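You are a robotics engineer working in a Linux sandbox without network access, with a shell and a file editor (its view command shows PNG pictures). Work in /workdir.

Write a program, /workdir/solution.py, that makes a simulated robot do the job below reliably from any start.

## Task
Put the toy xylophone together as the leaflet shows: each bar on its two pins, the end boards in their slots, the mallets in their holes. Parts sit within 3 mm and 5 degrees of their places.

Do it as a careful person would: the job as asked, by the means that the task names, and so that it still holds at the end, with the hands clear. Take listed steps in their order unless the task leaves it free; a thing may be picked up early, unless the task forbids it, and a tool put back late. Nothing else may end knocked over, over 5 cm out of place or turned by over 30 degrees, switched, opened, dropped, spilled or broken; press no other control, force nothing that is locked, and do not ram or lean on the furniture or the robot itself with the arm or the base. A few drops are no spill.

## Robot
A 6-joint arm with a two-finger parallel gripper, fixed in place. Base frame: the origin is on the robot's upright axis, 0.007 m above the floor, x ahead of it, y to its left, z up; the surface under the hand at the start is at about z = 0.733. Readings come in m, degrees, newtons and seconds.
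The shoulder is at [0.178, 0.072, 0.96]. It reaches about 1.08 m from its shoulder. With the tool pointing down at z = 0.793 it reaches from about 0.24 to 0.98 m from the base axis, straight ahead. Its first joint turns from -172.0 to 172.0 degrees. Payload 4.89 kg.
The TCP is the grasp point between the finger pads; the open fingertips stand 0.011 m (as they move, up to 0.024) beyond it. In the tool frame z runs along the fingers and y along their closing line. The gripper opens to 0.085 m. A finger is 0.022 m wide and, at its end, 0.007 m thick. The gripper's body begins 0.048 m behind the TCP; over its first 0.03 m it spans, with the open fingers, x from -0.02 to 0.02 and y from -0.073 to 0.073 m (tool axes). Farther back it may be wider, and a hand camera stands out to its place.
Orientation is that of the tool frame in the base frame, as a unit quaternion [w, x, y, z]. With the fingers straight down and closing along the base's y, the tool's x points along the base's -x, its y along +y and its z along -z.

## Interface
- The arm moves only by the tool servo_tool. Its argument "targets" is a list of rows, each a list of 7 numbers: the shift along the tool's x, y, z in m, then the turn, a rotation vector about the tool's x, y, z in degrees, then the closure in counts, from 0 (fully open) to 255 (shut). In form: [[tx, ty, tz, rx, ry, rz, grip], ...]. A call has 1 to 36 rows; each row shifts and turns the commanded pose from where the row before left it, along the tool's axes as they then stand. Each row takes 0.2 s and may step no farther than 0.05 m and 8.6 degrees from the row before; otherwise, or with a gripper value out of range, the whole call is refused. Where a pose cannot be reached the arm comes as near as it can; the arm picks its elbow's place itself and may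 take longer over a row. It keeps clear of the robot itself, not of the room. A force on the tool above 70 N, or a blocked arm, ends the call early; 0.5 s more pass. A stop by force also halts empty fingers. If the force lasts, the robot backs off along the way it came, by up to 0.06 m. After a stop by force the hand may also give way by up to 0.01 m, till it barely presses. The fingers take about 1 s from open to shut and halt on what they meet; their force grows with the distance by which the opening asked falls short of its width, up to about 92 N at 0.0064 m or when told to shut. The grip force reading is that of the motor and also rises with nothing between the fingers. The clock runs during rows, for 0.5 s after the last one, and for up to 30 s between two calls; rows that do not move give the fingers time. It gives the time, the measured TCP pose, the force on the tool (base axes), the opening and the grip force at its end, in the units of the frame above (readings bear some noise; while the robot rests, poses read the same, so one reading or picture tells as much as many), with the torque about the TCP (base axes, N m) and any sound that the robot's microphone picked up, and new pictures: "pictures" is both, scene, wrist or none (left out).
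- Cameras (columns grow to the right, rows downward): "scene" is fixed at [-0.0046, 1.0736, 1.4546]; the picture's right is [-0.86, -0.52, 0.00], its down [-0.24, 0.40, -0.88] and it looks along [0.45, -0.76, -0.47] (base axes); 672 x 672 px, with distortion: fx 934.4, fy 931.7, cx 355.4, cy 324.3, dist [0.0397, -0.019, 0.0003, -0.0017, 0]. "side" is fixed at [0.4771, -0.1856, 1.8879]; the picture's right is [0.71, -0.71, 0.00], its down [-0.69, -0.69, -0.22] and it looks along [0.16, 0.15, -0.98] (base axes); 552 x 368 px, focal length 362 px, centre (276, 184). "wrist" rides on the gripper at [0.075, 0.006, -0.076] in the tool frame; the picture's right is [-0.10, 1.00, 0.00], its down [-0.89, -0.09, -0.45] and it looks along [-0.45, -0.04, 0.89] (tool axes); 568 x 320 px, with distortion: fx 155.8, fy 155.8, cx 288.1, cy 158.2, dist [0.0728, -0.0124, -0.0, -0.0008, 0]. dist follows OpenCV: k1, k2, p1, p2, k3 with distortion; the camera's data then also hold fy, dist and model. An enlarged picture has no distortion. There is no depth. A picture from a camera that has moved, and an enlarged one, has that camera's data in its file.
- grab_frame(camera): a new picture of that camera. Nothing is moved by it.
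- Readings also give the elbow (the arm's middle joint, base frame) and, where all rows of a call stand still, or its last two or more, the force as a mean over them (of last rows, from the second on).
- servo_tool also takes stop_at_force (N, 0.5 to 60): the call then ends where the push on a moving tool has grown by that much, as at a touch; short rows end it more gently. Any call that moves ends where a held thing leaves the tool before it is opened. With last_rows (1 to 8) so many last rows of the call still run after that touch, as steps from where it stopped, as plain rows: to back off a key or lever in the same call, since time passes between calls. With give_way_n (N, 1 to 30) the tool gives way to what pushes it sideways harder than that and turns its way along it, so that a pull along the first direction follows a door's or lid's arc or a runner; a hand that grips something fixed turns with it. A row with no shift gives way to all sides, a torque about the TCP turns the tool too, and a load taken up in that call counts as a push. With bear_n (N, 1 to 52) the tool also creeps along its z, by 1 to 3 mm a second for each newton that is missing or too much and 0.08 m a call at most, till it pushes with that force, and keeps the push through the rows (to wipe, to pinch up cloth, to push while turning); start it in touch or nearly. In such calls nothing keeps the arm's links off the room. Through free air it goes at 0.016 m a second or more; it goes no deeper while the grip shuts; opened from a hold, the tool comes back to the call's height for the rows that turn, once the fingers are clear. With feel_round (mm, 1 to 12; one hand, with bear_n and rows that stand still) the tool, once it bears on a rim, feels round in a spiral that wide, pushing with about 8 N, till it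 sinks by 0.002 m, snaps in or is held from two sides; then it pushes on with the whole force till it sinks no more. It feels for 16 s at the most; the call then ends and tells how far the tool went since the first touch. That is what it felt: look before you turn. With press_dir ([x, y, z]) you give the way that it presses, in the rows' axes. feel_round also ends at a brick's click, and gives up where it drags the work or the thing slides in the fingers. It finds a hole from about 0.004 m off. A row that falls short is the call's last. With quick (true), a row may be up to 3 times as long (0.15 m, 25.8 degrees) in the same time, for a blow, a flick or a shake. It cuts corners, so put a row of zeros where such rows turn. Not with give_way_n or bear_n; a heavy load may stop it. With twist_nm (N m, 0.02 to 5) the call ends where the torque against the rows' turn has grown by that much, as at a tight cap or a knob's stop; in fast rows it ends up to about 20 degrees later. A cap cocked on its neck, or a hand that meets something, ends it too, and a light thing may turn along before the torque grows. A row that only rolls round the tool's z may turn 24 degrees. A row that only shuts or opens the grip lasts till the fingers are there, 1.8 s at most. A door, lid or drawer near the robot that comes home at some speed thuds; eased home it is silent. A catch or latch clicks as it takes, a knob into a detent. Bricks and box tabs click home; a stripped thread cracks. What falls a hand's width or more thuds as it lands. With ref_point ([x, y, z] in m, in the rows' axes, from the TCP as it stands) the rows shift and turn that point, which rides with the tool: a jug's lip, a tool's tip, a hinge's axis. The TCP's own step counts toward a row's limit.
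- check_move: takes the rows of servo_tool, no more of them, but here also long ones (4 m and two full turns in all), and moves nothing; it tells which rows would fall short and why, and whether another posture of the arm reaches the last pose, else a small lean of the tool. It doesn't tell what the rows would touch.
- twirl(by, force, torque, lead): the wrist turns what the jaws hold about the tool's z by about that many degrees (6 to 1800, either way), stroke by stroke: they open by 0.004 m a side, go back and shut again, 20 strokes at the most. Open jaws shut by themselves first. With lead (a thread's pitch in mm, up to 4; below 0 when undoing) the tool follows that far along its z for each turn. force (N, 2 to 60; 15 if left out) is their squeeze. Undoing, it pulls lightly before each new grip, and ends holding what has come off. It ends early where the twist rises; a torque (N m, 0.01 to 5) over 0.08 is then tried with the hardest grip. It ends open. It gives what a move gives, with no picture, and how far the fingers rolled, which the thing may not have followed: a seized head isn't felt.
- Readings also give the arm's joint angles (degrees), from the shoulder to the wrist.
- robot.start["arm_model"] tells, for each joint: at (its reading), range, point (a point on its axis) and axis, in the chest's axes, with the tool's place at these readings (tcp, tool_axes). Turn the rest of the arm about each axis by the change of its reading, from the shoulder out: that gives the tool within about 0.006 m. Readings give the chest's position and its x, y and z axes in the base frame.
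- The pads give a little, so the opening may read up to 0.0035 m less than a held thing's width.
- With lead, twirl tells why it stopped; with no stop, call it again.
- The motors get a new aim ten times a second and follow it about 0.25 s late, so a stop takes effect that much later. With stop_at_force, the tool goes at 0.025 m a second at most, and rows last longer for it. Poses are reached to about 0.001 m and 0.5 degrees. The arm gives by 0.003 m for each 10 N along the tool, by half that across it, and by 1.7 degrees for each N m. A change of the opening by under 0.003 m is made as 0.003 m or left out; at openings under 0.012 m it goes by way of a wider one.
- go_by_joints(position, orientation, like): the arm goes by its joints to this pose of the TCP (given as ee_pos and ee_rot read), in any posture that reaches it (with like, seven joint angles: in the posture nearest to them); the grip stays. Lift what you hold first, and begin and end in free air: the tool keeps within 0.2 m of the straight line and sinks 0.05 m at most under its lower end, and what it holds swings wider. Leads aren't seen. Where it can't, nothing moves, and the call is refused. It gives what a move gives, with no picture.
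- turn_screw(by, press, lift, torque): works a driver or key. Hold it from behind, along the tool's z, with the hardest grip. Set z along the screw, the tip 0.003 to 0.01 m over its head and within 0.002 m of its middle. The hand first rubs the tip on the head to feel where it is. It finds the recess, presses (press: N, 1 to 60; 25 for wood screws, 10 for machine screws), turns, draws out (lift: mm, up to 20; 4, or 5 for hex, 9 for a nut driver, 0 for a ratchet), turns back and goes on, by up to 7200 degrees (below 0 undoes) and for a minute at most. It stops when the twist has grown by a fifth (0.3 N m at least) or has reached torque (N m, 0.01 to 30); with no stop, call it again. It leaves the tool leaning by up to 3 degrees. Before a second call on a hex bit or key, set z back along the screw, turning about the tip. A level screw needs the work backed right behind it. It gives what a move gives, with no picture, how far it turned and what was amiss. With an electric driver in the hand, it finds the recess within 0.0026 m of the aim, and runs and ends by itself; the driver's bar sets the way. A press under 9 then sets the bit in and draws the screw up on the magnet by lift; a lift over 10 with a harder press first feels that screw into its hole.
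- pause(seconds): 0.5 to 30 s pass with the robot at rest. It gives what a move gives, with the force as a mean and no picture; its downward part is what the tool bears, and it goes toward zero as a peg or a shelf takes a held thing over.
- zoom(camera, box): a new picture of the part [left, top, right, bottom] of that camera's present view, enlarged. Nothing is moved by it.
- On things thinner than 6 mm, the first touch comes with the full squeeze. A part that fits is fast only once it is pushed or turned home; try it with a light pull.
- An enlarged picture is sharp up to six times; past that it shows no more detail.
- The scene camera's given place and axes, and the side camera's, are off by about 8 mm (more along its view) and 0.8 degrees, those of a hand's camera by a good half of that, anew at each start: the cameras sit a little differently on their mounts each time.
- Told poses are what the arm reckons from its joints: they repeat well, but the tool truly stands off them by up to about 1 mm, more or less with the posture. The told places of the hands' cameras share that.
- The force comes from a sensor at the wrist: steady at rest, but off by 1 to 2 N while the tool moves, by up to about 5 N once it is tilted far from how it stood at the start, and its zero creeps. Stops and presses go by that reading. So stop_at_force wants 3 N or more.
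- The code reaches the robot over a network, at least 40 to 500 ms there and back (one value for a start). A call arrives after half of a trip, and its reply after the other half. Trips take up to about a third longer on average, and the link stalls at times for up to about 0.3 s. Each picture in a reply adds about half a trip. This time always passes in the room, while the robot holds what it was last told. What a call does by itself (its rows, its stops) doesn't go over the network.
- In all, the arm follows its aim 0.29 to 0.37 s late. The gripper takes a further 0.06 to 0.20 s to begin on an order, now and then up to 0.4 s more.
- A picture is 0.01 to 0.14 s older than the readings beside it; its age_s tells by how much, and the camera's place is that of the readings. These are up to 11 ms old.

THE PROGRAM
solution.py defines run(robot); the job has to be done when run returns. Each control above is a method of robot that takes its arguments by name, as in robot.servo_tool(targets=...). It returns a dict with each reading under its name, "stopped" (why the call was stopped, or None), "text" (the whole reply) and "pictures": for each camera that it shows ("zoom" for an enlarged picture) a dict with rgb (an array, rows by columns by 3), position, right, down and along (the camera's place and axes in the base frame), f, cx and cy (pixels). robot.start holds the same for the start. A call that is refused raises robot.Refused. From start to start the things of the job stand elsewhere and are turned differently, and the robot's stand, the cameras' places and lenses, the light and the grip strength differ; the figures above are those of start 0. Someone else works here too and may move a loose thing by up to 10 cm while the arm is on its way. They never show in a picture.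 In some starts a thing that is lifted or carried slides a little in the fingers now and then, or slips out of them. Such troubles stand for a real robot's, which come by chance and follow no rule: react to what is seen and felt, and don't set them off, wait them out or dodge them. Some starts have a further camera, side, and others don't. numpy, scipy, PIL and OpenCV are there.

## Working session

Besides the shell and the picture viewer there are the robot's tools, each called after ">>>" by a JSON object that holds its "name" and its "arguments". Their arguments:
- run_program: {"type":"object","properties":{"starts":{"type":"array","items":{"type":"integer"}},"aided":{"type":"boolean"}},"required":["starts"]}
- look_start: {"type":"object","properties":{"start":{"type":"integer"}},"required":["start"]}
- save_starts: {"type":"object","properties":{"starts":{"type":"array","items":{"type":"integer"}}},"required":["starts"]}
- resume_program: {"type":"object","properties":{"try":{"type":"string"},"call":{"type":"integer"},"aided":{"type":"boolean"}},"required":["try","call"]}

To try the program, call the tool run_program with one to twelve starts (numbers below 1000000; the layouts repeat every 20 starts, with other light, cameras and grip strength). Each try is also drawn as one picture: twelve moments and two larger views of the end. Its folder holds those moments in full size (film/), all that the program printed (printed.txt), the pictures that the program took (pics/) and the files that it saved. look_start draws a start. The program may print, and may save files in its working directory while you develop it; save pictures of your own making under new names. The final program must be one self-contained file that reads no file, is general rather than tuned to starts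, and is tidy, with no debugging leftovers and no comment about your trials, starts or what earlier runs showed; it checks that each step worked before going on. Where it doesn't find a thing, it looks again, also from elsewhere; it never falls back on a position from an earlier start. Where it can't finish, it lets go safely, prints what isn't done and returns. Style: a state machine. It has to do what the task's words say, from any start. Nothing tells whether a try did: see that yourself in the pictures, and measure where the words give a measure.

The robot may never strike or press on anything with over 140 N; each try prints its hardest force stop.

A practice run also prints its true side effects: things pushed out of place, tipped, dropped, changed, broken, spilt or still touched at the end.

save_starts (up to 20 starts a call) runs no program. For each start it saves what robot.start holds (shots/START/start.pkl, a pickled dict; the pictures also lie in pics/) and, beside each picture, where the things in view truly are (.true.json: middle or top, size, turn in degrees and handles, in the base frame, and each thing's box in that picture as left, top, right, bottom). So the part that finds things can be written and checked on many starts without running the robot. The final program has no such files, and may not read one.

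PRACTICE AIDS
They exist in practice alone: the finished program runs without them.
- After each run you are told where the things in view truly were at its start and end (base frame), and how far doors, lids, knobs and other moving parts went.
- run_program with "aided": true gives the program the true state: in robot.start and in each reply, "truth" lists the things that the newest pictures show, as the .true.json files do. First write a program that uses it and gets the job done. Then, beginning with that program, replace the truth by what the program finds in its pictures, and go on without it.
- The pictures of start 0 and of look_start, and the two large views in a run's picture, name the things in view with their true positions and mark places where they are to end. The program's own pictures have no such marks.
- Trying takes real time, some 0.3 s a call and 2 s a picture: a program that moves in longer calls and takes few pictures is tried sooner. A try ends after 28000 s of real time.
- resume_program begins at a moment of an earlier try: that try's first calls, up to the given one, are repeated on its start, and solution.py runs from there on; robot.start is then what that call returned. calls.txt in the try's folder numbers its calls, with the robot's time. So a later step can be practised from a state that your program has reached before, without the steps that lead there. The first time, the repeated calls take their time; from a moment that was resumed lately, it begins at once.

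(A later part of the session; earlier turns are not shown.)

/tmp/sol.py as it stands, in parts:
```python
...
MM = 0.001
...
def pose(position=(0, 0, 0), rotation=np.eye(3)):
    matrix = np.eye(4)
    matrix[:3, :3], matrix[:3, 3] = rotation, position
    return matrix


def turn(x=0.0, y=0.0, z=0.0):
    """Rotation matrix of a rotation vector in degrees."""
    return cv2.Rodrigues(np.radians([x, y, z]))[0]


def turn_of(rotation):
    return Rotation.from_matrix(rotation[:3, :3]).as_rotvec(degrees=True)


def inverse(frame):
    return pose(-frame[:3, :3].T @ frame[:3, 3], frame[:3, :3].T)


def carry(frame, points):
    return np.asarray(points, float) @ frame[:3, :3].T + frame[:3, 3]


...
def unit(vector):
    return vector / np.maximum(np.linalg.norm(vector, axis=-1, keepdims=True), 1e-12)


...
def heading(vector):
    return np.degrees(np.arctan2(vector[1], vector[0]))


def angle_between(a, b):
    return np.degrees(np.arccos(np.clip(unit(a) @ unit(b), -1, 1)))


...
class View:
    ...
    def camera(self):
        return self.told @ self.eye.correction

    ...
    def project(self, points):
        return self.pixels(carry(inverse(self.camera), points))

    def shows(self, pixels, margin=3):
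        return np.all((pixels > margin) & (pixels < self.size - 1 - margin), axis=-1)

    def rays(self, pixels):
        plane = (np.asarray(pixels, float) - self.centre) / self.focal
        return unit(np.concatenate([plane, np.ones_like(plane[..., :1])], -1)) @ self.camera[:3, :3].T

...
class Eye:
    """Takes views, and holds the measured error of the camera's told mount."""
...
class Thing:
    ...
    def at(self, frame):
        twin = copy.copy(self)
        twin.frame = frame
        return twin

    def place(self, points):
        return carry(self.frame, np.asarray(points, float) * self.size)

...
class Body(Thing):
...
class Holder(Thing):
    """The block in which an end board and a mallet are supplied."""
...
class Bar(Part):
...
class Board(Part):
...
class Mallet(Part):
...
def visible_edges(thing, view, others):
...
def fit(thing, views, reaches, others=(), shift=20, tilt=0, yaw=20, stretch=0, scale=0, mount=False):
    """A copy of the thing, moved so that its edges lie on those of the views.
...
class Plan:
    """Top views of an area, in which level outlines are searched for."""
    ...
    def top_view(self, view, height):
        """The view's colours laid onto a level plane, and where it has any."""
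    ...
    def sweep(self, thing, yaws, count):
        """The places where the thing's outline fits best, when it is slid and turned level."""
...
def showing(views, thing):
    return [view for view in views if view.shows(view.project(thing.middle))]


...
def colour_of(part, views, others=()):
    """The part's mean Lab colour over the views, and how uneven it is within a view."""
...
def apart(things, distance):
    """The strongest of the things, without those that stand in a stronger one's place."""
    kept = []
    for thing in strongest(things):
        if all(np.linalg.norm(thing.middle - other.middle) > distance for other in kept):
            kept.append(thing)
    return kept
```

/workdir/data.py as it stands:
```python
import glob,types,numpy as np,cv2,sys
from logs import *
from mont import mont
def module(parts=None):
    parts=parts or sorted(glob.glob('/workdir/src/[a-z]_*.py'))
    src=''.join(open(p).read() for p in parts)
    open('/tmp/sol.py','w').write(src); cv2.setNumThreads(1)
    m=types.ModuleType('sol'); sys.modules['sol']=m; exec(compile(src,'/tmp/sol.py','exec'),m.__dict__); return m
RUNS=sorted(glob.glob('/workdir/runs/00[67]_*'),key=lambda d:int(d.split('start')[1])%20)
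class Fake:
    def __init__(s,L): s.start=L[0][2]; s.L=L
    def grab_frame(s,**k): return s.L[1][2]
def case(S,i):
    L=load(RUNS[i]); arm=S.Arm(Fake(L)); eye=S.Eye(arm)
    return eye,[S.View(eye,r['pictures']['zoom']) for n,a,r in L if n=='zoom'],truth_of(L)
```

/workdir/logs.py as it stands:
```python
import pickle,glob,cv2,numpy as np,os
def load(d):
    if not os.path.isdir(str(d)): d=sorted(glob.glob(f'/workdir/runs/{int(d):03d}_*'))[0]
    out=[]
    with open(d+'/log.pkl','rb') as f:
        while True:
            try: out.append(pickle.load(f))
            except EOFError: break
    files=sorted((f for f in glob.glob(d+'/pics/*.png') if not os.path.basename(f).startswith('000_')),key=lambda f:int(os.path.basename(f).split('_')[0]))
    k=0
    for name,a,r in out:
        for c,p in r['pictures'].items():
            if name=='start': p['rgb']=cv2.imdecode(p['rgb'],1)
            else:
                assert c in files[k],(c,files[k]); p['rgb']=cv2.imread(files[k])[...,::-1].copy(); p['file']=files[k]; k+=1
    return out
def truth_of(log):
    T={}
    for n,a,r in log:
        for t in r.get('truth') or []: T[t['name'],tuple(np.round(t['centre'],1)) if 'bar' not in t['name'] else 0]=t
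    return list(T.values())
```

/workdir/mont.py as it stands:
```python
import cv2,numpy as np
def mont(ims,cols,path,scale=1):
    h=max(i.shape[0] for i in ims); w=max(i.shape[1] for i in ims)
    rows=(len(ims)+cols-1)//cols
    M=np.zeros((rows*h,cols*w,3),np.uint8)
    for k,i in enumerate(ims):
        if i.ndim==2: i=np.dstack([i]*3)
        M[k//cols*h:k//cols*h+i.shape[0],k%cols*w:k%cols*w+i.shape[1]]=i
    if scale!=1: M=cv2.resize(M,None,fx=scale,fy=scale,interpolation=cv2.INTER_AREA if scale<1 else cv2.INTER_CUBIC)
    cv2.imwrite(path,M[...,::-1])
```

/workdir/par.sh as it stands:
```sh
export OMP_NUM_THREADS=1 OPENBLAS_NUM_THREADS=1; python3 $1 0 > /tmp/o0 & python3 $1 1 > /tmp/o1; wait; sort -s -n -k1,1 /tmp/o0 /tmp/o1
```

```bash
cd /workdir && cat > t7.py <<'E'
from data import *
import time,pickle
S=module(); MM=1e-3
for i in range(int(sys.argv[1]),20,2):
    eye,V,T=case(S,i); t0=time.time(); V=V[:16]
    f,sz,eye.correction=pickle.load(open(f'cal/cal{i}.pkl','rb')); b=S.Body(f,sz)
    plan=S.Plan(V,*S.AREA); g=[]
    for h in (0,-10.8):
        g+=plan.sweep(S.Holder(S.pose(b.place((0,0,h))),sz),range(0,180,3),10)
    t1=time.time()
    g=S.apart([S.fit(x,S.showing(V,x),(4,3,2,1,.7),[b],shift=(20,20,0)) for x in g],0.04)
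    o=[]
    def d(x,n): 
        t=min((t for t in T if n in t['name']),key=lambda t:np.linalg.norm(x.middle-t['centre'])); return np.linalg.norm(x.middle-t['centre'])*1e3
    for x in g[:3]:
        o.append('H %.2f %.1f'%(x.support,d(x,'holding')))
        P=[]
        for yaw in (0,180):
            F=x.at(x.frame@S.pose(rotation=S.turn(z=yaw)))
            bo=S.Board(S.pose(F.place((-30,0,5)),F.frame[:3,:3]@S.turn(z=90)),sz); ma=S.Mallet(S.pose(F.place((40,0,5))),sz)
            P.append([S.fit(p,S.showing(V,p),(3,2,1,.7),[b,x],tilt=5) for p in (bo,ma)])
        P.sort(key=lambda p:-p[0].support-p[1].support)
        o.append('B %.2f %.1f M %.2f %.1f (%.2f %.2f)'%(P[0][0].support,d(P[0][0],'end b'),P[0][1].support,d(P[0][1],'mallet'),P[1][0].support,P[1][1].support))
    print(i,' | '.join(o),'t %.1f %.1f'%(t1-t0,time.time()-t1))
E
bash par.sh t7.py
```

```text
0 H 0.80 0.7 | B 0.89 1.8 M 0.84 2.3 (0.38 0.28) | H 0.79 0.5 | B 0.89 1.8 M 0.87 2.2 (0.29 0.20) | H 0.53 435.6 | B 0.27 418.5 M 0.23 461.6 (0.29 0.16) t 0.7 0.8
1 H 0.88 277.0 | B 0.30 325.0 M 0.21 228.7 (0.25 0.24) | H 0.84 0.3 | B 0.92 2.1 M 0.89 1.9 (0.25 0.22) | H 0.80 0.3 | B 0.88 2.0 M 0.89 2.2 (0.27 0.24) t 0.8 1.0
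2 H 0.70 1.3 | B 0.90 1.4 M 0.86 3.0 (0.20 0.16) | H 0.68 1.5 | B 0.89 1.2 M 0.84 2.3 (0.23 0.15) | H 0.65 268.8 | B 0.25 275.3 M 0.14 262.5 (0.20 0.16) t 0.7 0.9
3 H 0.83 1.2 | B 0.94 2.4 M 0.87 2.5 (0.26 0.17) | H 0.78 1.2 | B 0.84 2.1 M 0.93 1.9 (0.24 0.20) | H 0.60 339.9 | B 0.64 331.1 M 0.40 336.6 (0.38 0.43) t 0.7 0.9
4 H 0.84 1.2 | B 0.96 1.6 M 0.86 1.8 (0.28 0.19) | H 0.81 0.9 | B 0.97 1.4 M 0.92 2.2 (0.25 0.23) | H 0.57 413.3 | B 0.31 434.8 M 0.22 389.8 (0.30 0.23) t 0.7 0.8
5 H 0.82 0.3 | B 0.95 1.3 M 0.84 2.7 (0.30 0.26) | H 0.74 0.7 | B 0.90 1.1 M 0.87 3.0 (0.24 0.22) | H 0.61 330.5 | B 0.78 322.6 M 0.57 329.4 (0.54 0.37) t 0.7 0.8
6 H 0.78 0.4 | B 0.91 2.4 M 0.81 1.5 (0.31 0.18) | H 0.78 1.1 | B 0.87 2.3 M 0.83 2.5 (0.35 0.26) | H 0.75 222.4 | B 0.23 183.1 M 0.26 287.6 (0.18 0.27) t 0.7 1.1
7 H 0.77 1.3 | B 0.90 2.8 M 0.79 1.8 (0.40 0.24) | H 0.77 1.6 | B 0.93 3.0 M 0.77 1.6 (0.34 0.24) | H 0.60 264.0 | B 0.28 312.2 M 0.22 206.3 (0.20 0.28) t 0.7 0.8
8 H 0.82 0.9 | B 0.93 2.2 M 0.85 1.7 (0.33 0.28) | H 0.82 0.7 | B 0.95 2.1 M 0.87 1.5 (0.29 0.24) | H 0.61 447.9 | B 0.24 435.4 M 0.27 470.9 (0.26 0.23) t 0.7 1.0
9 H 0.82 1.0 | B 0.91 2.0 M 0.83 2.5 (0.27 0.17) | H 0.79 256.5 | B 0.16 253.1 M 0.14 259.0 (0.14 0.13) | H 0.75 1.0 | B 0.90 1.7 M 0.92 2.8 (0.34 0.31) t 0.7 0.8
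10 H 0.84 1.5 | B 0.94 1.8 M 0.93 2.7 (0.27 0.25) | H 0.79 0.9 | B 0.94 1.7 M 0.89 2.7 (0.28 0.28) | H 0.73 382.2 | B 0.37 373.1 M 0.54 389.5 (0.42 0.37) t 0.7 0.6
11 H 0.71 0.5 | B 0.87 1.8 M 0.75 1.6 (0.19 0.15) | H 0.67 350.8 | B 0.55 351.7 M 0.44 348.0 (0.49 0.38) | H 0.66 390.9 | B 0.46 389.2 M 0.42 387.9 (0.30 0.25) t 0.7 0.8
12 H 0.83 0.6 | B 0.91 2.6 M 0.85 0.9 (0.21 0.27) | H 0.78 242.9 | B 0.25 264.0 M 0.23 214.7 (0.23 0.23) | H 0.75 0.8 | B 0.93 2.4 M 0.89 1.1 (0.24 0.20) t 0.7 1.1
13 H 0.74 0.6 | B 0.89 1.1 M 0.85 2.4 (0.35 0.25) | H 0.70 0.7 | B 0.93 1.5 M 0.84 2.1 (0.33 0.19) | H 0.60 315.8 | B 0.56 230.9 M 0.37 395.1 (0.38 0.32) t 0.7 0.9
14 H 0.84 1.0 | B 0.93 1.0 M 0.87 2.5 (0.38 0.27) | H 0.74 1.0 | B 0.87 0.9 M 0.86 2.5 (0.28 0.28) | H 0.50 229.8 | B 0.16 186.1 M 0.24 295.7 (0.17 0.16) t 0.7 1.1
15 H 0.74 362.9 | B 0.47 396.0 M 0.52 310.6 (0.37 0.41) | H 0.68 1.1 | B 0.91 2.0 M 0.81 2.6 (0.30 0.21) | H 0.64 1.5 | B 0.89 1.6 M 0.90 2.7 (0.28 0.19) t 0.7 0.9
16 H 0.80 0.6 | B 0.98 1.1 M 0.86 2.0 (0.28 0.34) | H 0.80 0.7 | B 0.92 0.7 M 0.82 1.7 (0.28 0.24) | H 0.52 233.1 | B 0.47 208.3 M 0.34 244.6 (0.40 0.33) t 0.7 0.8
17 H 0.72 0.4 | B 0.90 1.2 M 0.84 2.2 (0.26 0.17) | H 0.72 0.5 | B 0.92 1.2 M 0.85 2.4 (0.22 0.17) | H 0.69 275.0 | B 0.27 269.5 M 0.18 278.5 (0.25 0.17) t 0.7 1.0
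18 H 0.79 0.9 | B 0.92 1.2 M 0.83 3.4 (0.25 0.26) | H 0.79 0.8 | B 0.92 0.8 M 0.90 3.6 (0.31 0.17) | H 0.54 391.8 | B 0.19 388.5 M 0.46 395.6 (0.34 0.25) t 0.7 1.0
19 H 0.66 0.7 | B 0.92 2.0 M 0.82 2.6 (0.20 0.18) | H 0.65 1.1 | B 0.90 1.8 M 0.84 3.0 (0.26 0.19) | H 0.61 241.9 | B 0.25 242.4 M 0.26 237.9 (0.28 0.21) t 0.7 1.1
```

```bash
cd /workdir && cat > t8.py <<'E'
from data import *
import time,pickle
S=module(); MM=1e-3
ims=[]
for i in (0,5,10,18,19):
    eye,V,T=case(S,i); t0=time.time(); V=V[:16]
    f,sz,eye.correction=pickle.load(open(f'cal/cal{i}.pkl','rb')); b=S.Body(f,sz)
    H=[S.Holder(S.pose([*t['centre'][:2],t['foot_top_z'][0]],S.turn(z=t['yaw'])),sz) for t in T if 'holding' in t['name']]
    for t in T:
        if 'mallet' in t['name']: p=S.Mallet(S.pose([*t['centre'][:2],t['foot_top_z'][0]]),sz)
        elif 'end b' in t['name']: p=S.Board(S.pose([*t['centre'][:2],t['foot_top_z'][0]],S.turn(z=t['yaw']+90)),sz)
        else: continue
        q=S.fit(p,S.showing(V,p),(3,2,1,.7),[b]+H,tilt=5)
        print(i,t['name'],np.round((q.frame[:3,3]-p.frame[:3,3])*1e3,1),np.round((q.middle-p.middle)*1e3,1),np.round(S.turn_of(S.inverse(p.frame)@q.frame),1),'%.2f'%q.support)
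        v=min(S.showing(V,q),key=lambda v:abs(S.angle_between(v.camera[:3,3]-q.middle,S.UP)-35)+100*(not v.shows(v.project(q.corners)).all()))
        e=S.visible_edges(q,v,H); px=v.project(q.place(e[:,:3])); c=px.mean(0).astype(int)-40
        im=cv2.warpAffine(v.rgb,np.float32([[4,0,-4*c[0]],[0,4,-4*c[1]]]),(320,320),flags=cv2.INTER_CUBIC)
        for u in px: cv2.circle(im,tuple(np.round((u-c)*4).astype(int)),1,(0,255,0),-1)
        ims.append(im)
mont(ims[:12],4,'v/a.png')
E
python3 t8.py
```

```text
0 gold end board [ 0.4 -0.2  1.9] [-0.  -0.5  1.9] [-0.4  0.4  0. ] 0.89
0 toy mallet [-0.  -0.6 -2.3] [ 0.3 -0.3 -2.3] [-0.3  0.3 -5.8] 0.84
0 gold end board [-0.1 -0.2  2. ] [ 0.1 -0.3  2. ] [0.  0.2 0.1] 0.89
0 toy mallet [-0.5  0.7 -2.2] [-0.4  0.4 -2.2] [ 0.2  0.  17.8] 0.87
5 gold end board [-0.4  0.7  2. ] [-0.5  0.4  2. ] [ 0.3 -0.4  0.1] 0.90
5 toy mallet [-0.9  0.3 -2.1] [-0.4  0.3 -2.1] [-0.   0.5 -7.2] 0.86
5 gold end board [-0.1  0.   2.4] [-0.2 -0.1  2.4] [ 0.2 -0.1  0.2] 0.95
5 toy mallet [-1.2 -0.3 -1.7] [-0.7 -0.3 -1.7] [-0.   0.4 -4.9] 0.84
10 gold end board [-1.  -1.8  1.9] [-0.7 -0.8  1.9] [ 1.2  0.2 -1.8] 0.94
10 toy mallet [-0.4 -0.7 -2.1] [-0.8 -0.3 -2.1] [-0.3 -0.4 -4.7] 0.93
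10 gold end board [-0.8 -0.1  1.8] [-0.9  0.1  1.8] [-0.2 -0.1  0. ] 0.94
10 toy mallet [-1.   0.1 -2. ] [-1.  -0.1 -2. ] [ 0.1  0.  -0.7] 0.90
18 gold end board [ 0.2 -0.   1.9] [-0.  -0.1  1.9] [ 0.   0.2 -0.2] 0.92
18 toy mallet [-0.1 -0.1 -2.6] [-0.  -0.1 -2.6] [ 0.   0.  14.8] 0.83
18 gold end board [0.8 0.2 1. ] [0.7 0.3 1. ] [-0.1 -0.2 -0.6] 0.92
18 toy mallet [ 0.3  0.2 -2.8] [ 0.6 -0.  -2.8] [0.2 0.2 6.7] 0.90
19 gold end board [-0.7 -0.1  2.2] [-0.9 -0.2  2.2] [ 0.1 -0.2 -0.2] 0.90
19 toy mallet [ 0.2 -0.4 -2.7] [ 0.3 -0.4 -2.7] [-0.   0.1 -3.3] 0.84
19 gold end board [-0.1  0.7  2.7] [-0.   0.5  2.7] [0.3 0.1 0.3] 0.92
19 toy mallet [-0.1  0.4 -2.4] [-0.1  0.3 -2.4] [  0.1   0.  -11.9] 0.82
```

View /workdir/v/a.png

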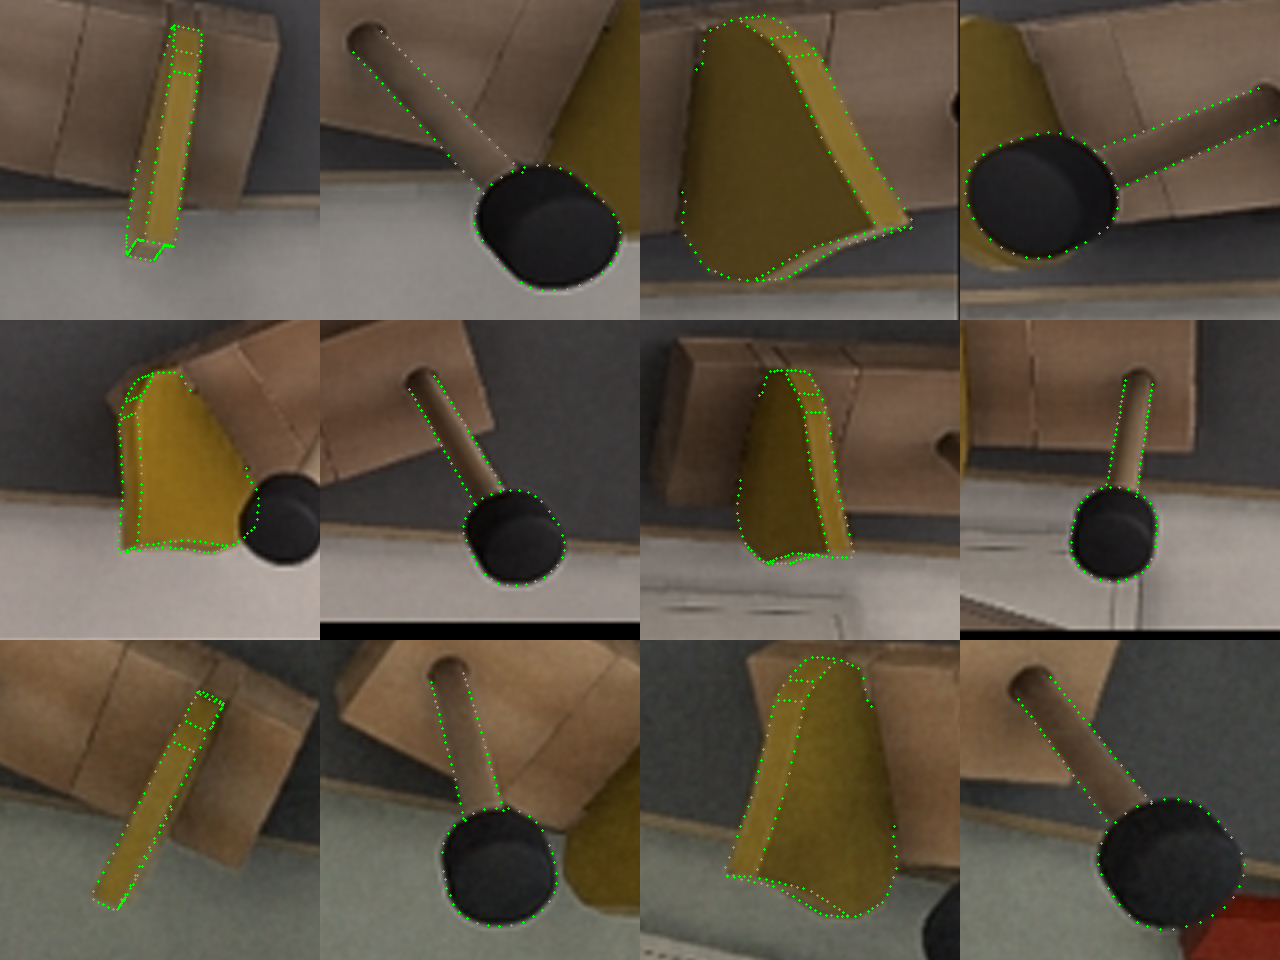

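```bash
cd /workdir && cat > t9.py <<'E'
from data import *
import time,pickle,itertools
S=module(); MM=1e-3
from scipy.spatial import cKDTree
def cloud(views):
    sift=cv2.SIFT_create(contrastThreshold=0.015)
    F=[sift.detectAndCompute(cv2.cvtColor(v.rgb,cv2.COLOR_RGB2GRAY),None) for v in views]
    pts=[]
    for (a,(ka,da)),(b,(kb,db)) in itertools.combinations(zip(views,F),2):
        base=b.camera[:3,3]-a.camera[:3,3]
        if np.linalg.norm(base)>0.33: continue
        m=[p for p,q in cv2.BFMatcher().knnMatch(da,db,k=2) if p.distance<0.8*q.distance]
        if not m: continue
        ra=a.rays([ka[p.queryIdx].pt for p in m]); rb=b.rays([kb[p.trainIdx].pt for p in m])
        n=np.cross(ra,rb); t=(np.cross(base,rb)*n).sum(1)/(n*n).sum(1).clip(1e-9)
        good=(np.abs(S.unit(n)@base)<0.0015)&(t>0.15)&(t<1)
        pts.append((a.camera[:3,3]+ra*t[:,None])[good])
    return np.vstack(pts)
ims=[]
for i in (7,13,17,19,14,9):
    eye,V,T=case(S,i); t0=time.time(); V=V[:16]
    f,sz,eye.correction=pickle.load(open(f'cal/cal{i}.pkl','rb')); b=S.Body(f,sz)
    P=cloud(V); P=P[P[:,2]>f[2,3]+0.008]
    n=cKDTree(P).query_ball_point(P,0.025,return_length=True); 
    plan=S.Plan(V,(0.3,-0.85),(1.25,0.8))
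    st=np.array([np.where(m[...,None]>0,im,np.nan) for im,m in (plan.top_view(v,f[2,3]) for v in V)])
    import warnings; warnings.simplefilter('ignore')
    im=(cv2.cvtColor(np.nan_to_num(np.nanmedian(st,0)).astype(np.float32),cv2.COLOR_Lab2RGB)*200).astype(np.uint8)
    for p,k in zip(P,n):
        c=cv2.applyColorMap(np.uint8([[np.clip((p[2]-f[2,3])*1000,0,255)]]),cv2.COLORMAP_JET)[0,0,::-1]
        cv2.circle(im,tuple(((p[:2]-plan.low)/plan.CELL).astype(int)),2 if k>=4 else 0,tuple(map(int,c)),-1)
    for t in T:
        if 'leaflet' in t['name']:
            c=S.carry(S.pose(t['centre'],S.turn(z=t['yaw'])),np.array([(-.5,-.5,0),(.5,-.5,0),(.5,.5,0),(-.5,.5,0)])*t['size'])
            cv2.polylines(im,[((c[:,:2]-plan.low)/plan.CELL).astype(np.int32)],True,(255,255,255))
    ims.append(np.rot90(im[::-1,:],1)[:, :].copy()); print(i,len(P),time.time()-t0)
mont(ims,2,'v/a.png')
E
python3 t9.py
```

```text
7 515 4.005045175552368
13 718 4.734044551849365
17 1154 4.7813804149627686
19 939 4.537625789642334
14 630 3.470533609390259
9 284 2.439652919769287
```

View /workdir/v/a.png

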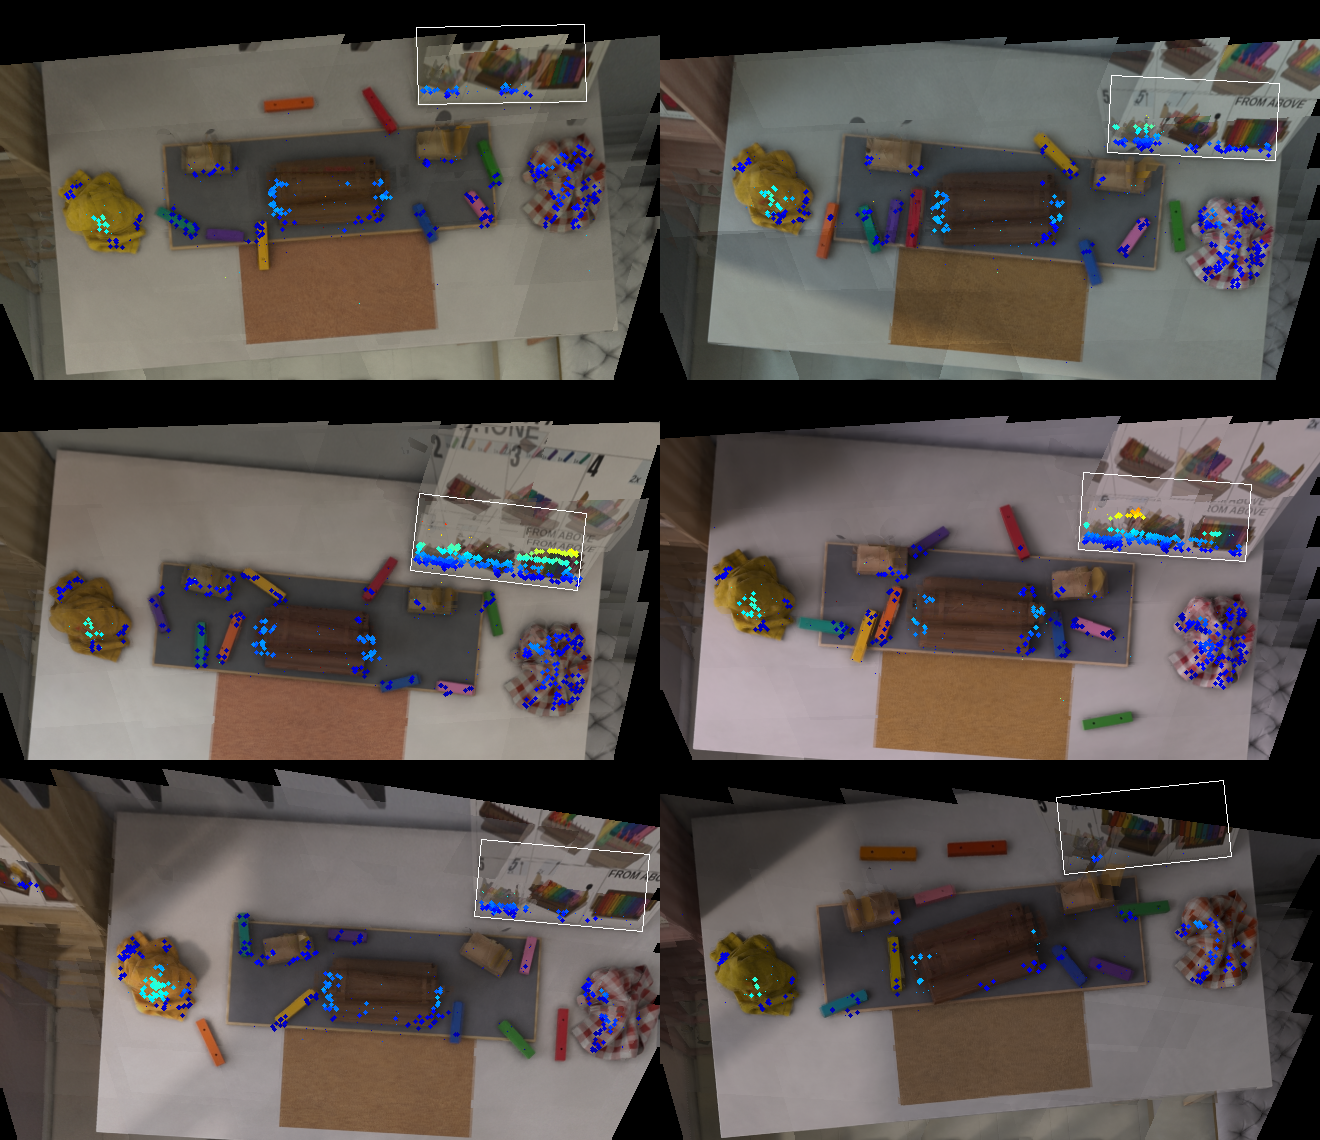

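```bash
cd /workdir && cat > t10.py <<'E'
from data import *
ims=[]
for i in range(20):
    L=load(RUNS[i]); p=L[0][2]['pictures']['scene']
    print(i,np.round(p['position'],2),np.round(p['along'],2),p['f'],p['rgb'].shape,p.get('dist'), 'side' in L[0][2]['pictures'])
    ims.append(cv2.resize(p['rgb'],(336,336),interpolation=cv2.INTER_AREA))
mont(ims,5,'v/a.png')
print(L[0][2]['arm_model']); print({k:v for k,v in L[3][2].items() if k not in('pictures','truth')})
E
python3 t10.py
```

```text
0 [ 0.24 -0.84  1.27] [ 0.45  0.76 -0.47] 588.5 (672, 672, 3) [-0.0026 -0.0056  0.0005 -0.0014  0.    ] True
1 [ 0.32 -1.    1.19] [ 0.33  0.89 -0.31] 589.8 (672, 672, 3) [ 0.055  -0.0309  0.0006 -0.0023  0.    ] True
2 [-0.06 -1.17  1.46] [ 0.51  0.74 -0.44] 880.8 (672, 672, 3) [ 0.0231 -0.0171  0.0007  0.0007  0.    ] True
3 [ 0.46 -0.96  1.2 ] [ 0.29  0.89 -0.36] 626.9 (672, 672, 3) [ 0.063  -0.0103  0.0009 -0.      0.    ] True
4 [ 0.04 -0.7   1.12] [ 0.77  0.6  -0.22] 582.2 (672, 672, 3) [ 0.0457 -0.0211  0.0004  0.0017  0.    ] True
5 [ 0.23 -0.9   1.17] [ 0.56  0.77 -0.3 ] 598.1 (672, 672, 3) [ 0.0141 -0.0231 -0.0009  0.0005  0.    ] True
6 [-0.14  0.7   1.48] [ 0.62 -0.62 -0.48] 917.0 (672, 672, 3) [-0.006   0.0023 -0.0009  0.0016  0.    ] True
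7 [ 0.2  -0.96  1.2 ] [ 0.58  0.76 -0.3 ] 505.9 (672, 672, 3) [ 0.0337  0.0046 -0.0004  0.0009  0.    ] True
8 [0.22 0.83 1.12] [ 0.53 -0.81 -0.25] 657.8 (672, 672, 3) [ 0.0404 -0.0108  0.0007  0.0014  0.    ] True
9 [-0.14  0.8   1.38] [ 0.68 -0.61 -0.41] 875.4 (672, 672, 3) [ 0.0149  0.0005 -0.0004 -0.0019  0.    ] True
10 [-0.1  -0.75  1.2 ] [ 0.8   0.53 -0.27] 567.5 (672, 672, 3) [0.0123 0.0185 0.0018 0.0006 0.    ] True
11 [ 0.36 -0.98  1.2 ] [ 0.4   0.85 -0.33] 649.6 (672, 672, 3) [ 0.0618 -0.0215 -0.0002  0.0002  0.    ] True
12 [-0.08  0.69  1.11] [ 0.68 -0.68 -0.27] 651.2 (672, 672, 3) [ 0.0397 -0.0119 -0.0003  0.0015  0.    ] True
13 [-0.06  1.02  1.36] [ 0.52 -0.77 -0.38] 925.1 (672, 672, 3) [ 0.008  -0.0037  0.0011  0.0002  0.    ] True
14 [ 0.02 -1.03  1.15] [ 0.66  0.69 -0.3 ] 551.4 (672, 672, 3) [ 0.0606 -0.0315  0.0015 -0.0012  0.    ] True
15 [ 0.21 -0.97  1.33] [ 0.48  0.76 -0.44] 556.3 (672, 672, 3) [ 0.0154  0.012  -0.0022  0.0009  0.    ] True
16 [ 0.43 -1.12  1.32] [ 0.37  0.83 -0.43] 748.6 (672, 672, 3) [ 0.0288 -0.0181  0.0019  0.001   0.    ] True
17 [ 0.16 -1.34  1.22] [ 0.33  0.91 -0.26] 934.4 (672, 672, 3) [ 0.0129 -0.0056  0.0007 -0.0004  0.    ] True
18 [0.   0.84 1.3 ] [ 0.6  -0.67 -0.44] 658.9 (672, 672, 3) [-0.0032 -0.0049  0.0008  0.0008  0.    ] True
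19 [ 0.16 -0.94  1.16] [ 0.54  0.78 -0.32] 536.5 (672, 672, 3) [ 0.0601 -0.012   0.0013  0.0001  0.    ] True
{'at': [-45.91, -6.97, 0.0, 100.5, 93.51, 90.12, -45.94], 'range': [[-170.0, 170.0], [-95.0, 112.0], [0.0, 0.0], [2.0, 164.0], [-66.0, 273.0], [-170.0, 170.0], [-175.0, 175.0]], 'point': [[0.06, 0.0, 0.0], [0.1591, 0.096, 0.0], [0.1591, 0.096, 0.0], [0.0291, 0.0419, 0.4219], [0.3014, -0.2391, 0.3978], [0.3926, -0.1507, 0.3978], [0.462, -0.2227, 0.2977]], 'axis': [[0.0, 0.0, 1.0], [0.7182, 0.6958, 0.0], [0.0, 0.0, 0.0], [0.7182, 0.6958, 0.0], [-0.7182, -0.6958, 0.0], [-0.6958, 0.7182, 0.0003], [-0.0018, -0.0013, -1.0]], 'slides': [False, False, False, False, False, False, False], 'tcp': [0.4617, -0.2228, 0.1557], 'tool_axes': [[-1.0, -0.0006, 0.0018], [-0.0006, 1.0, -0.0013], [-0.0018, -0.0013, -1.0]]}
{'stopped': None, 'text': "time_s: 3.6\nee_pos: [0.4195, -0.4204, 1.1191]\nee_rot: [-0.001, -0.001, 1.0, 0.0]\nforce: [0.1, 0.1, 0.1]\nmean force: [0.12, -0.6, 0.07]\nft_torque: [-0.04, 0.02, 0.0]\ngrip_width: 0.0853\ngrasp_force: 0.0\njoint angles: [-63.4, 6.1, 0.0, 87.0, 93.1, 90.1, -63.5]\nelbow: [0.086, -0.0369, 1.3831]\njoints allow a turn about the tool's z of: [230.0, -110.0]\nchest position: [-0.0, -0.0, 0.9601]\nchest axes: [[1.0, -0.0001, 0.0], [0.0001, 1.0, 0.0], [0.0, 0.0, 1.0]]", 'time_s': 3.6, 'ee_pos': [0.4195, -0.4204, 1.1191], 'ee_rot': [-0.001, -0.001, 1.0, 0.0], 'force': [0.1, 0.1, 0.1], 'mean force': [0.12, -0.6, 0.07], 'ft_torque': [-0.04, 0.02, 0.0], 'grip_width': 0.0853, 'grasp_force': 0.0, 'joint angles': [-63.4, 6.1, 0.0, 87.0, 93.1, 90.1, -63.5], 'elbow': [0.086, -0.0369, 1.3831], "joints allow a turn about the tool's z of": [230.0, -110.0], 'chest position': [-0.0, -0.0, 0.9601], 'chest axes': [[1.0, -0.0001, 0.0], [0.0001, 1.0, 0.0], [0.0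, 0.0, 1.0]]}
```

View /workdir/v/a.png

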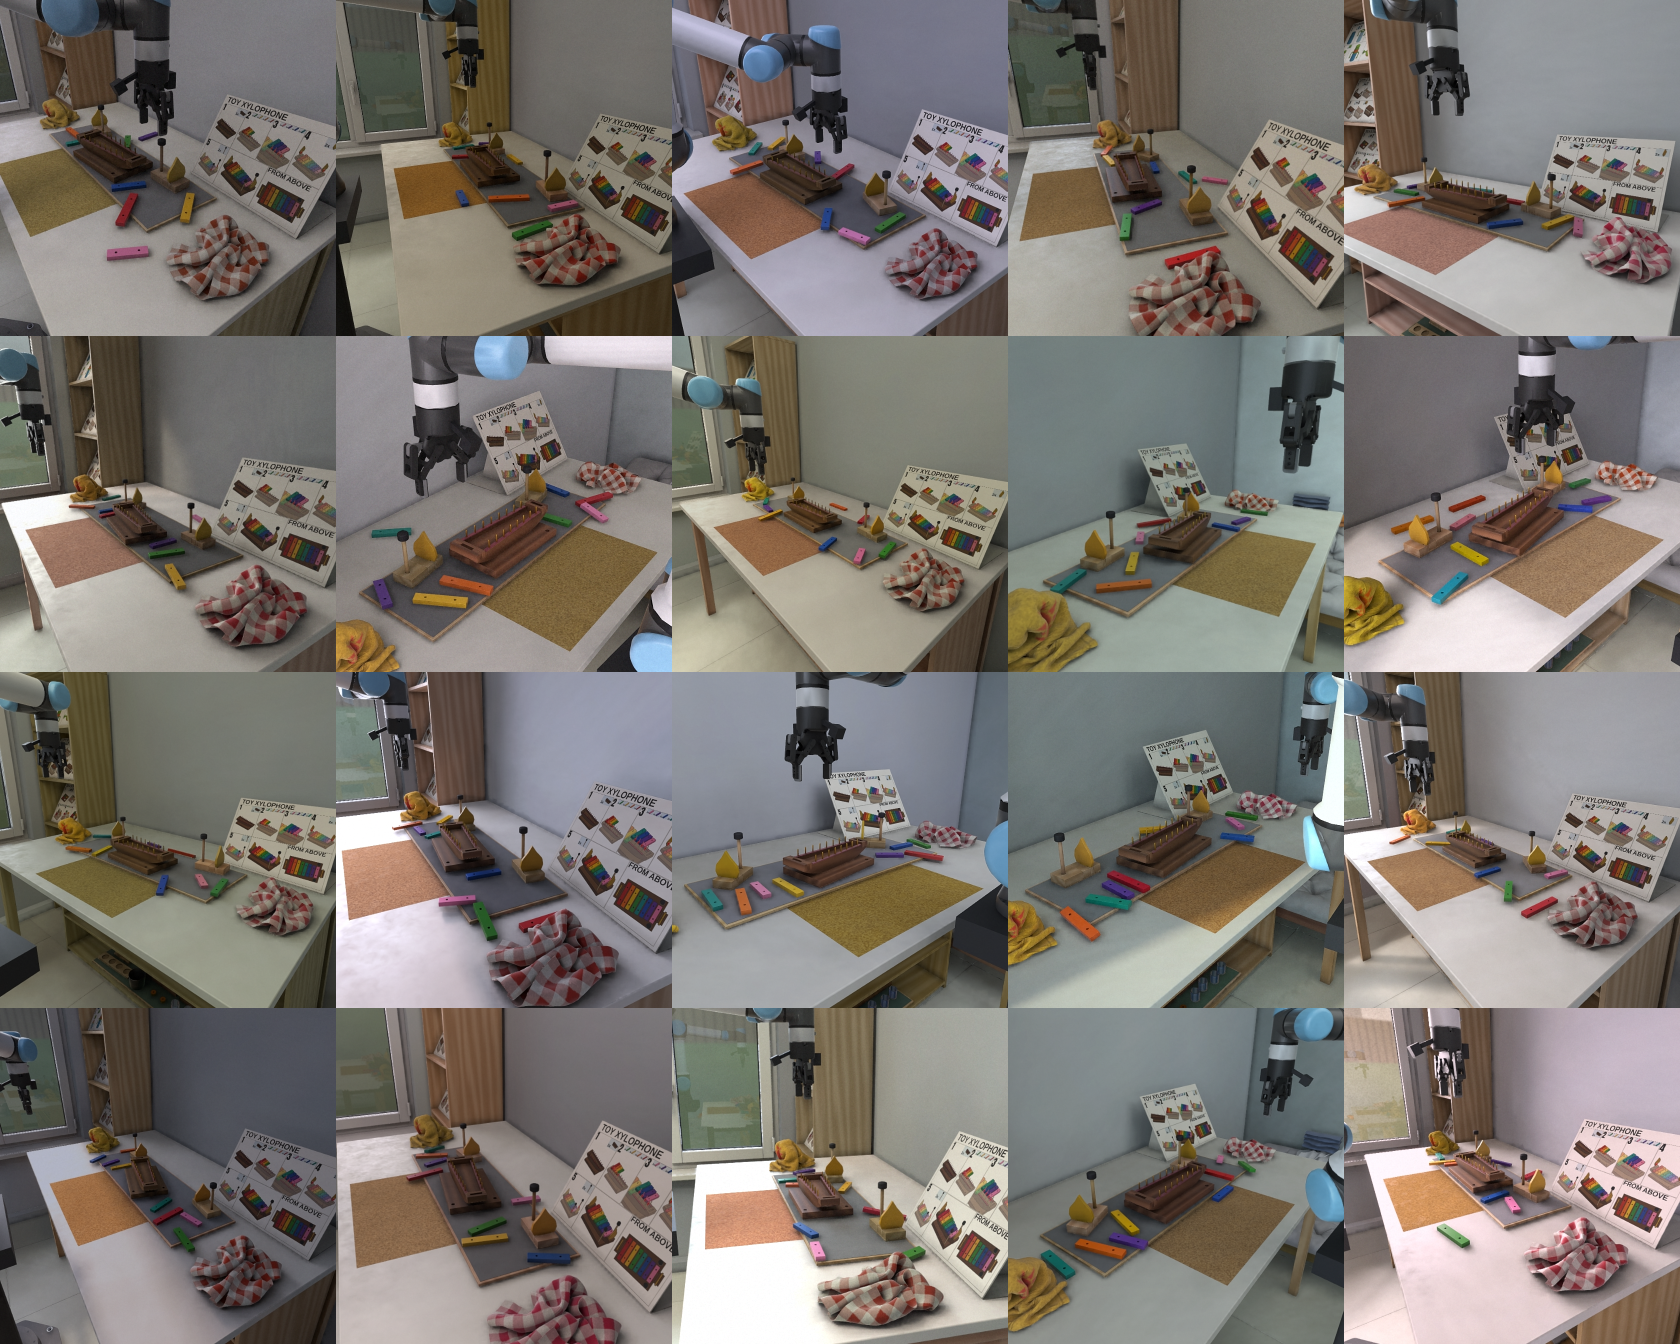

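```bash
cd /workdir
cat > t11.py <<'E'
from data import *
import time,pickle,collections
S=module(); MM=1e-3
R=collections.defaultdict(list)
names='red orange yellow green teal blue purple pink'.split()
for i in range(20):
    eye,V,T=case(S,i); V=V[:16]
    f,sz,eye.correction=pickle.load(open(f'cal/cal{i}.pkl','rb')); b=S.Body(f,sz)
    for t in T:
        if 'mallet' in t['name']: p=S.Mallet(S.pose([*t['centre'][:2],t['foot_top_z'][0]]),sz); p.paint=[(x,y,123) for x in (-5,0,5) for y in (-5,0,5)]
        elif 'end b' in t['name']: p=S.Board(S.pose([*t['centre'][:2],t['foot_top_z'][0]],S.turn(z=t['yaw']+90)),sz)
        elif ' bar' in t['name']: p=S.Bar(S.pose(t['centre'],S.turn(z=t['yaw']+90)),sz,names.index(t['name'].split()[0]))
        else: continue
        c,sp=S.colour_of(p,V,[b]); R[t['name']].append((c[0],np.hypot(*c[1:]),(S.heading(c[1:])+10)%360-10,sp))
for n,r in R.items():
    r=np.array(r); print(n,'L',np.round(np.percentile(r[:,0],[0,50,100])),'C',np.round(np.percentile(r[:,1],[0,50,100])),'sp',np.round(r[:,3].max(),1),'h',np.sort(np.round(r[:,2]).astype(int))[[0,1,len(r)//2,-2,-1]])
E
python3 t11.py
```

```text
red xylophone bar L [21. 31. 44.] C [34. 46. 64.] sp 2.5 h [15 21 28 40 43]
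orange xylophone bar L [29. 46. 63.] C [36. 52. 73.] sp 4.9 h [44 47 50 63 63]
yellow xylophone bar L [41. 56. 76.] C [38. 54. 72.] sp 3.0 h [78 78 83 92 94]
green xylophone bar L [25. 37. 52.] C [26. 38. 54.] sp 3.2 h [135 136 138 142 144]
teal xylophone bar L [23. 39. 54.] C [17. 23. 33.] sp 3.3 h [171 174 186 198 227]
blue xylophone bar L [13. 27. 38.] C [24. 38. 54.] sp 6.3 h [281 283 287 291 295]
purple xylophone bar L [16. 24. 39.] C [24. 38. 59.] sp 5.7 h [306 306 310 314 315]
pink xylophone bar L [33. 48. 64.] C [24. 35. 46.] sp 2.9 h [ -9  -9  11 347 350]
gold end board L [26. 36. 57.] C [27. 34. 49.] sp 10.3 h [69 69 80 91 92]
toy mallet L [ 8. 13. 22.] C [0. 2. 6.] sp 3.0 h [-10  -9 298 337 345]
```

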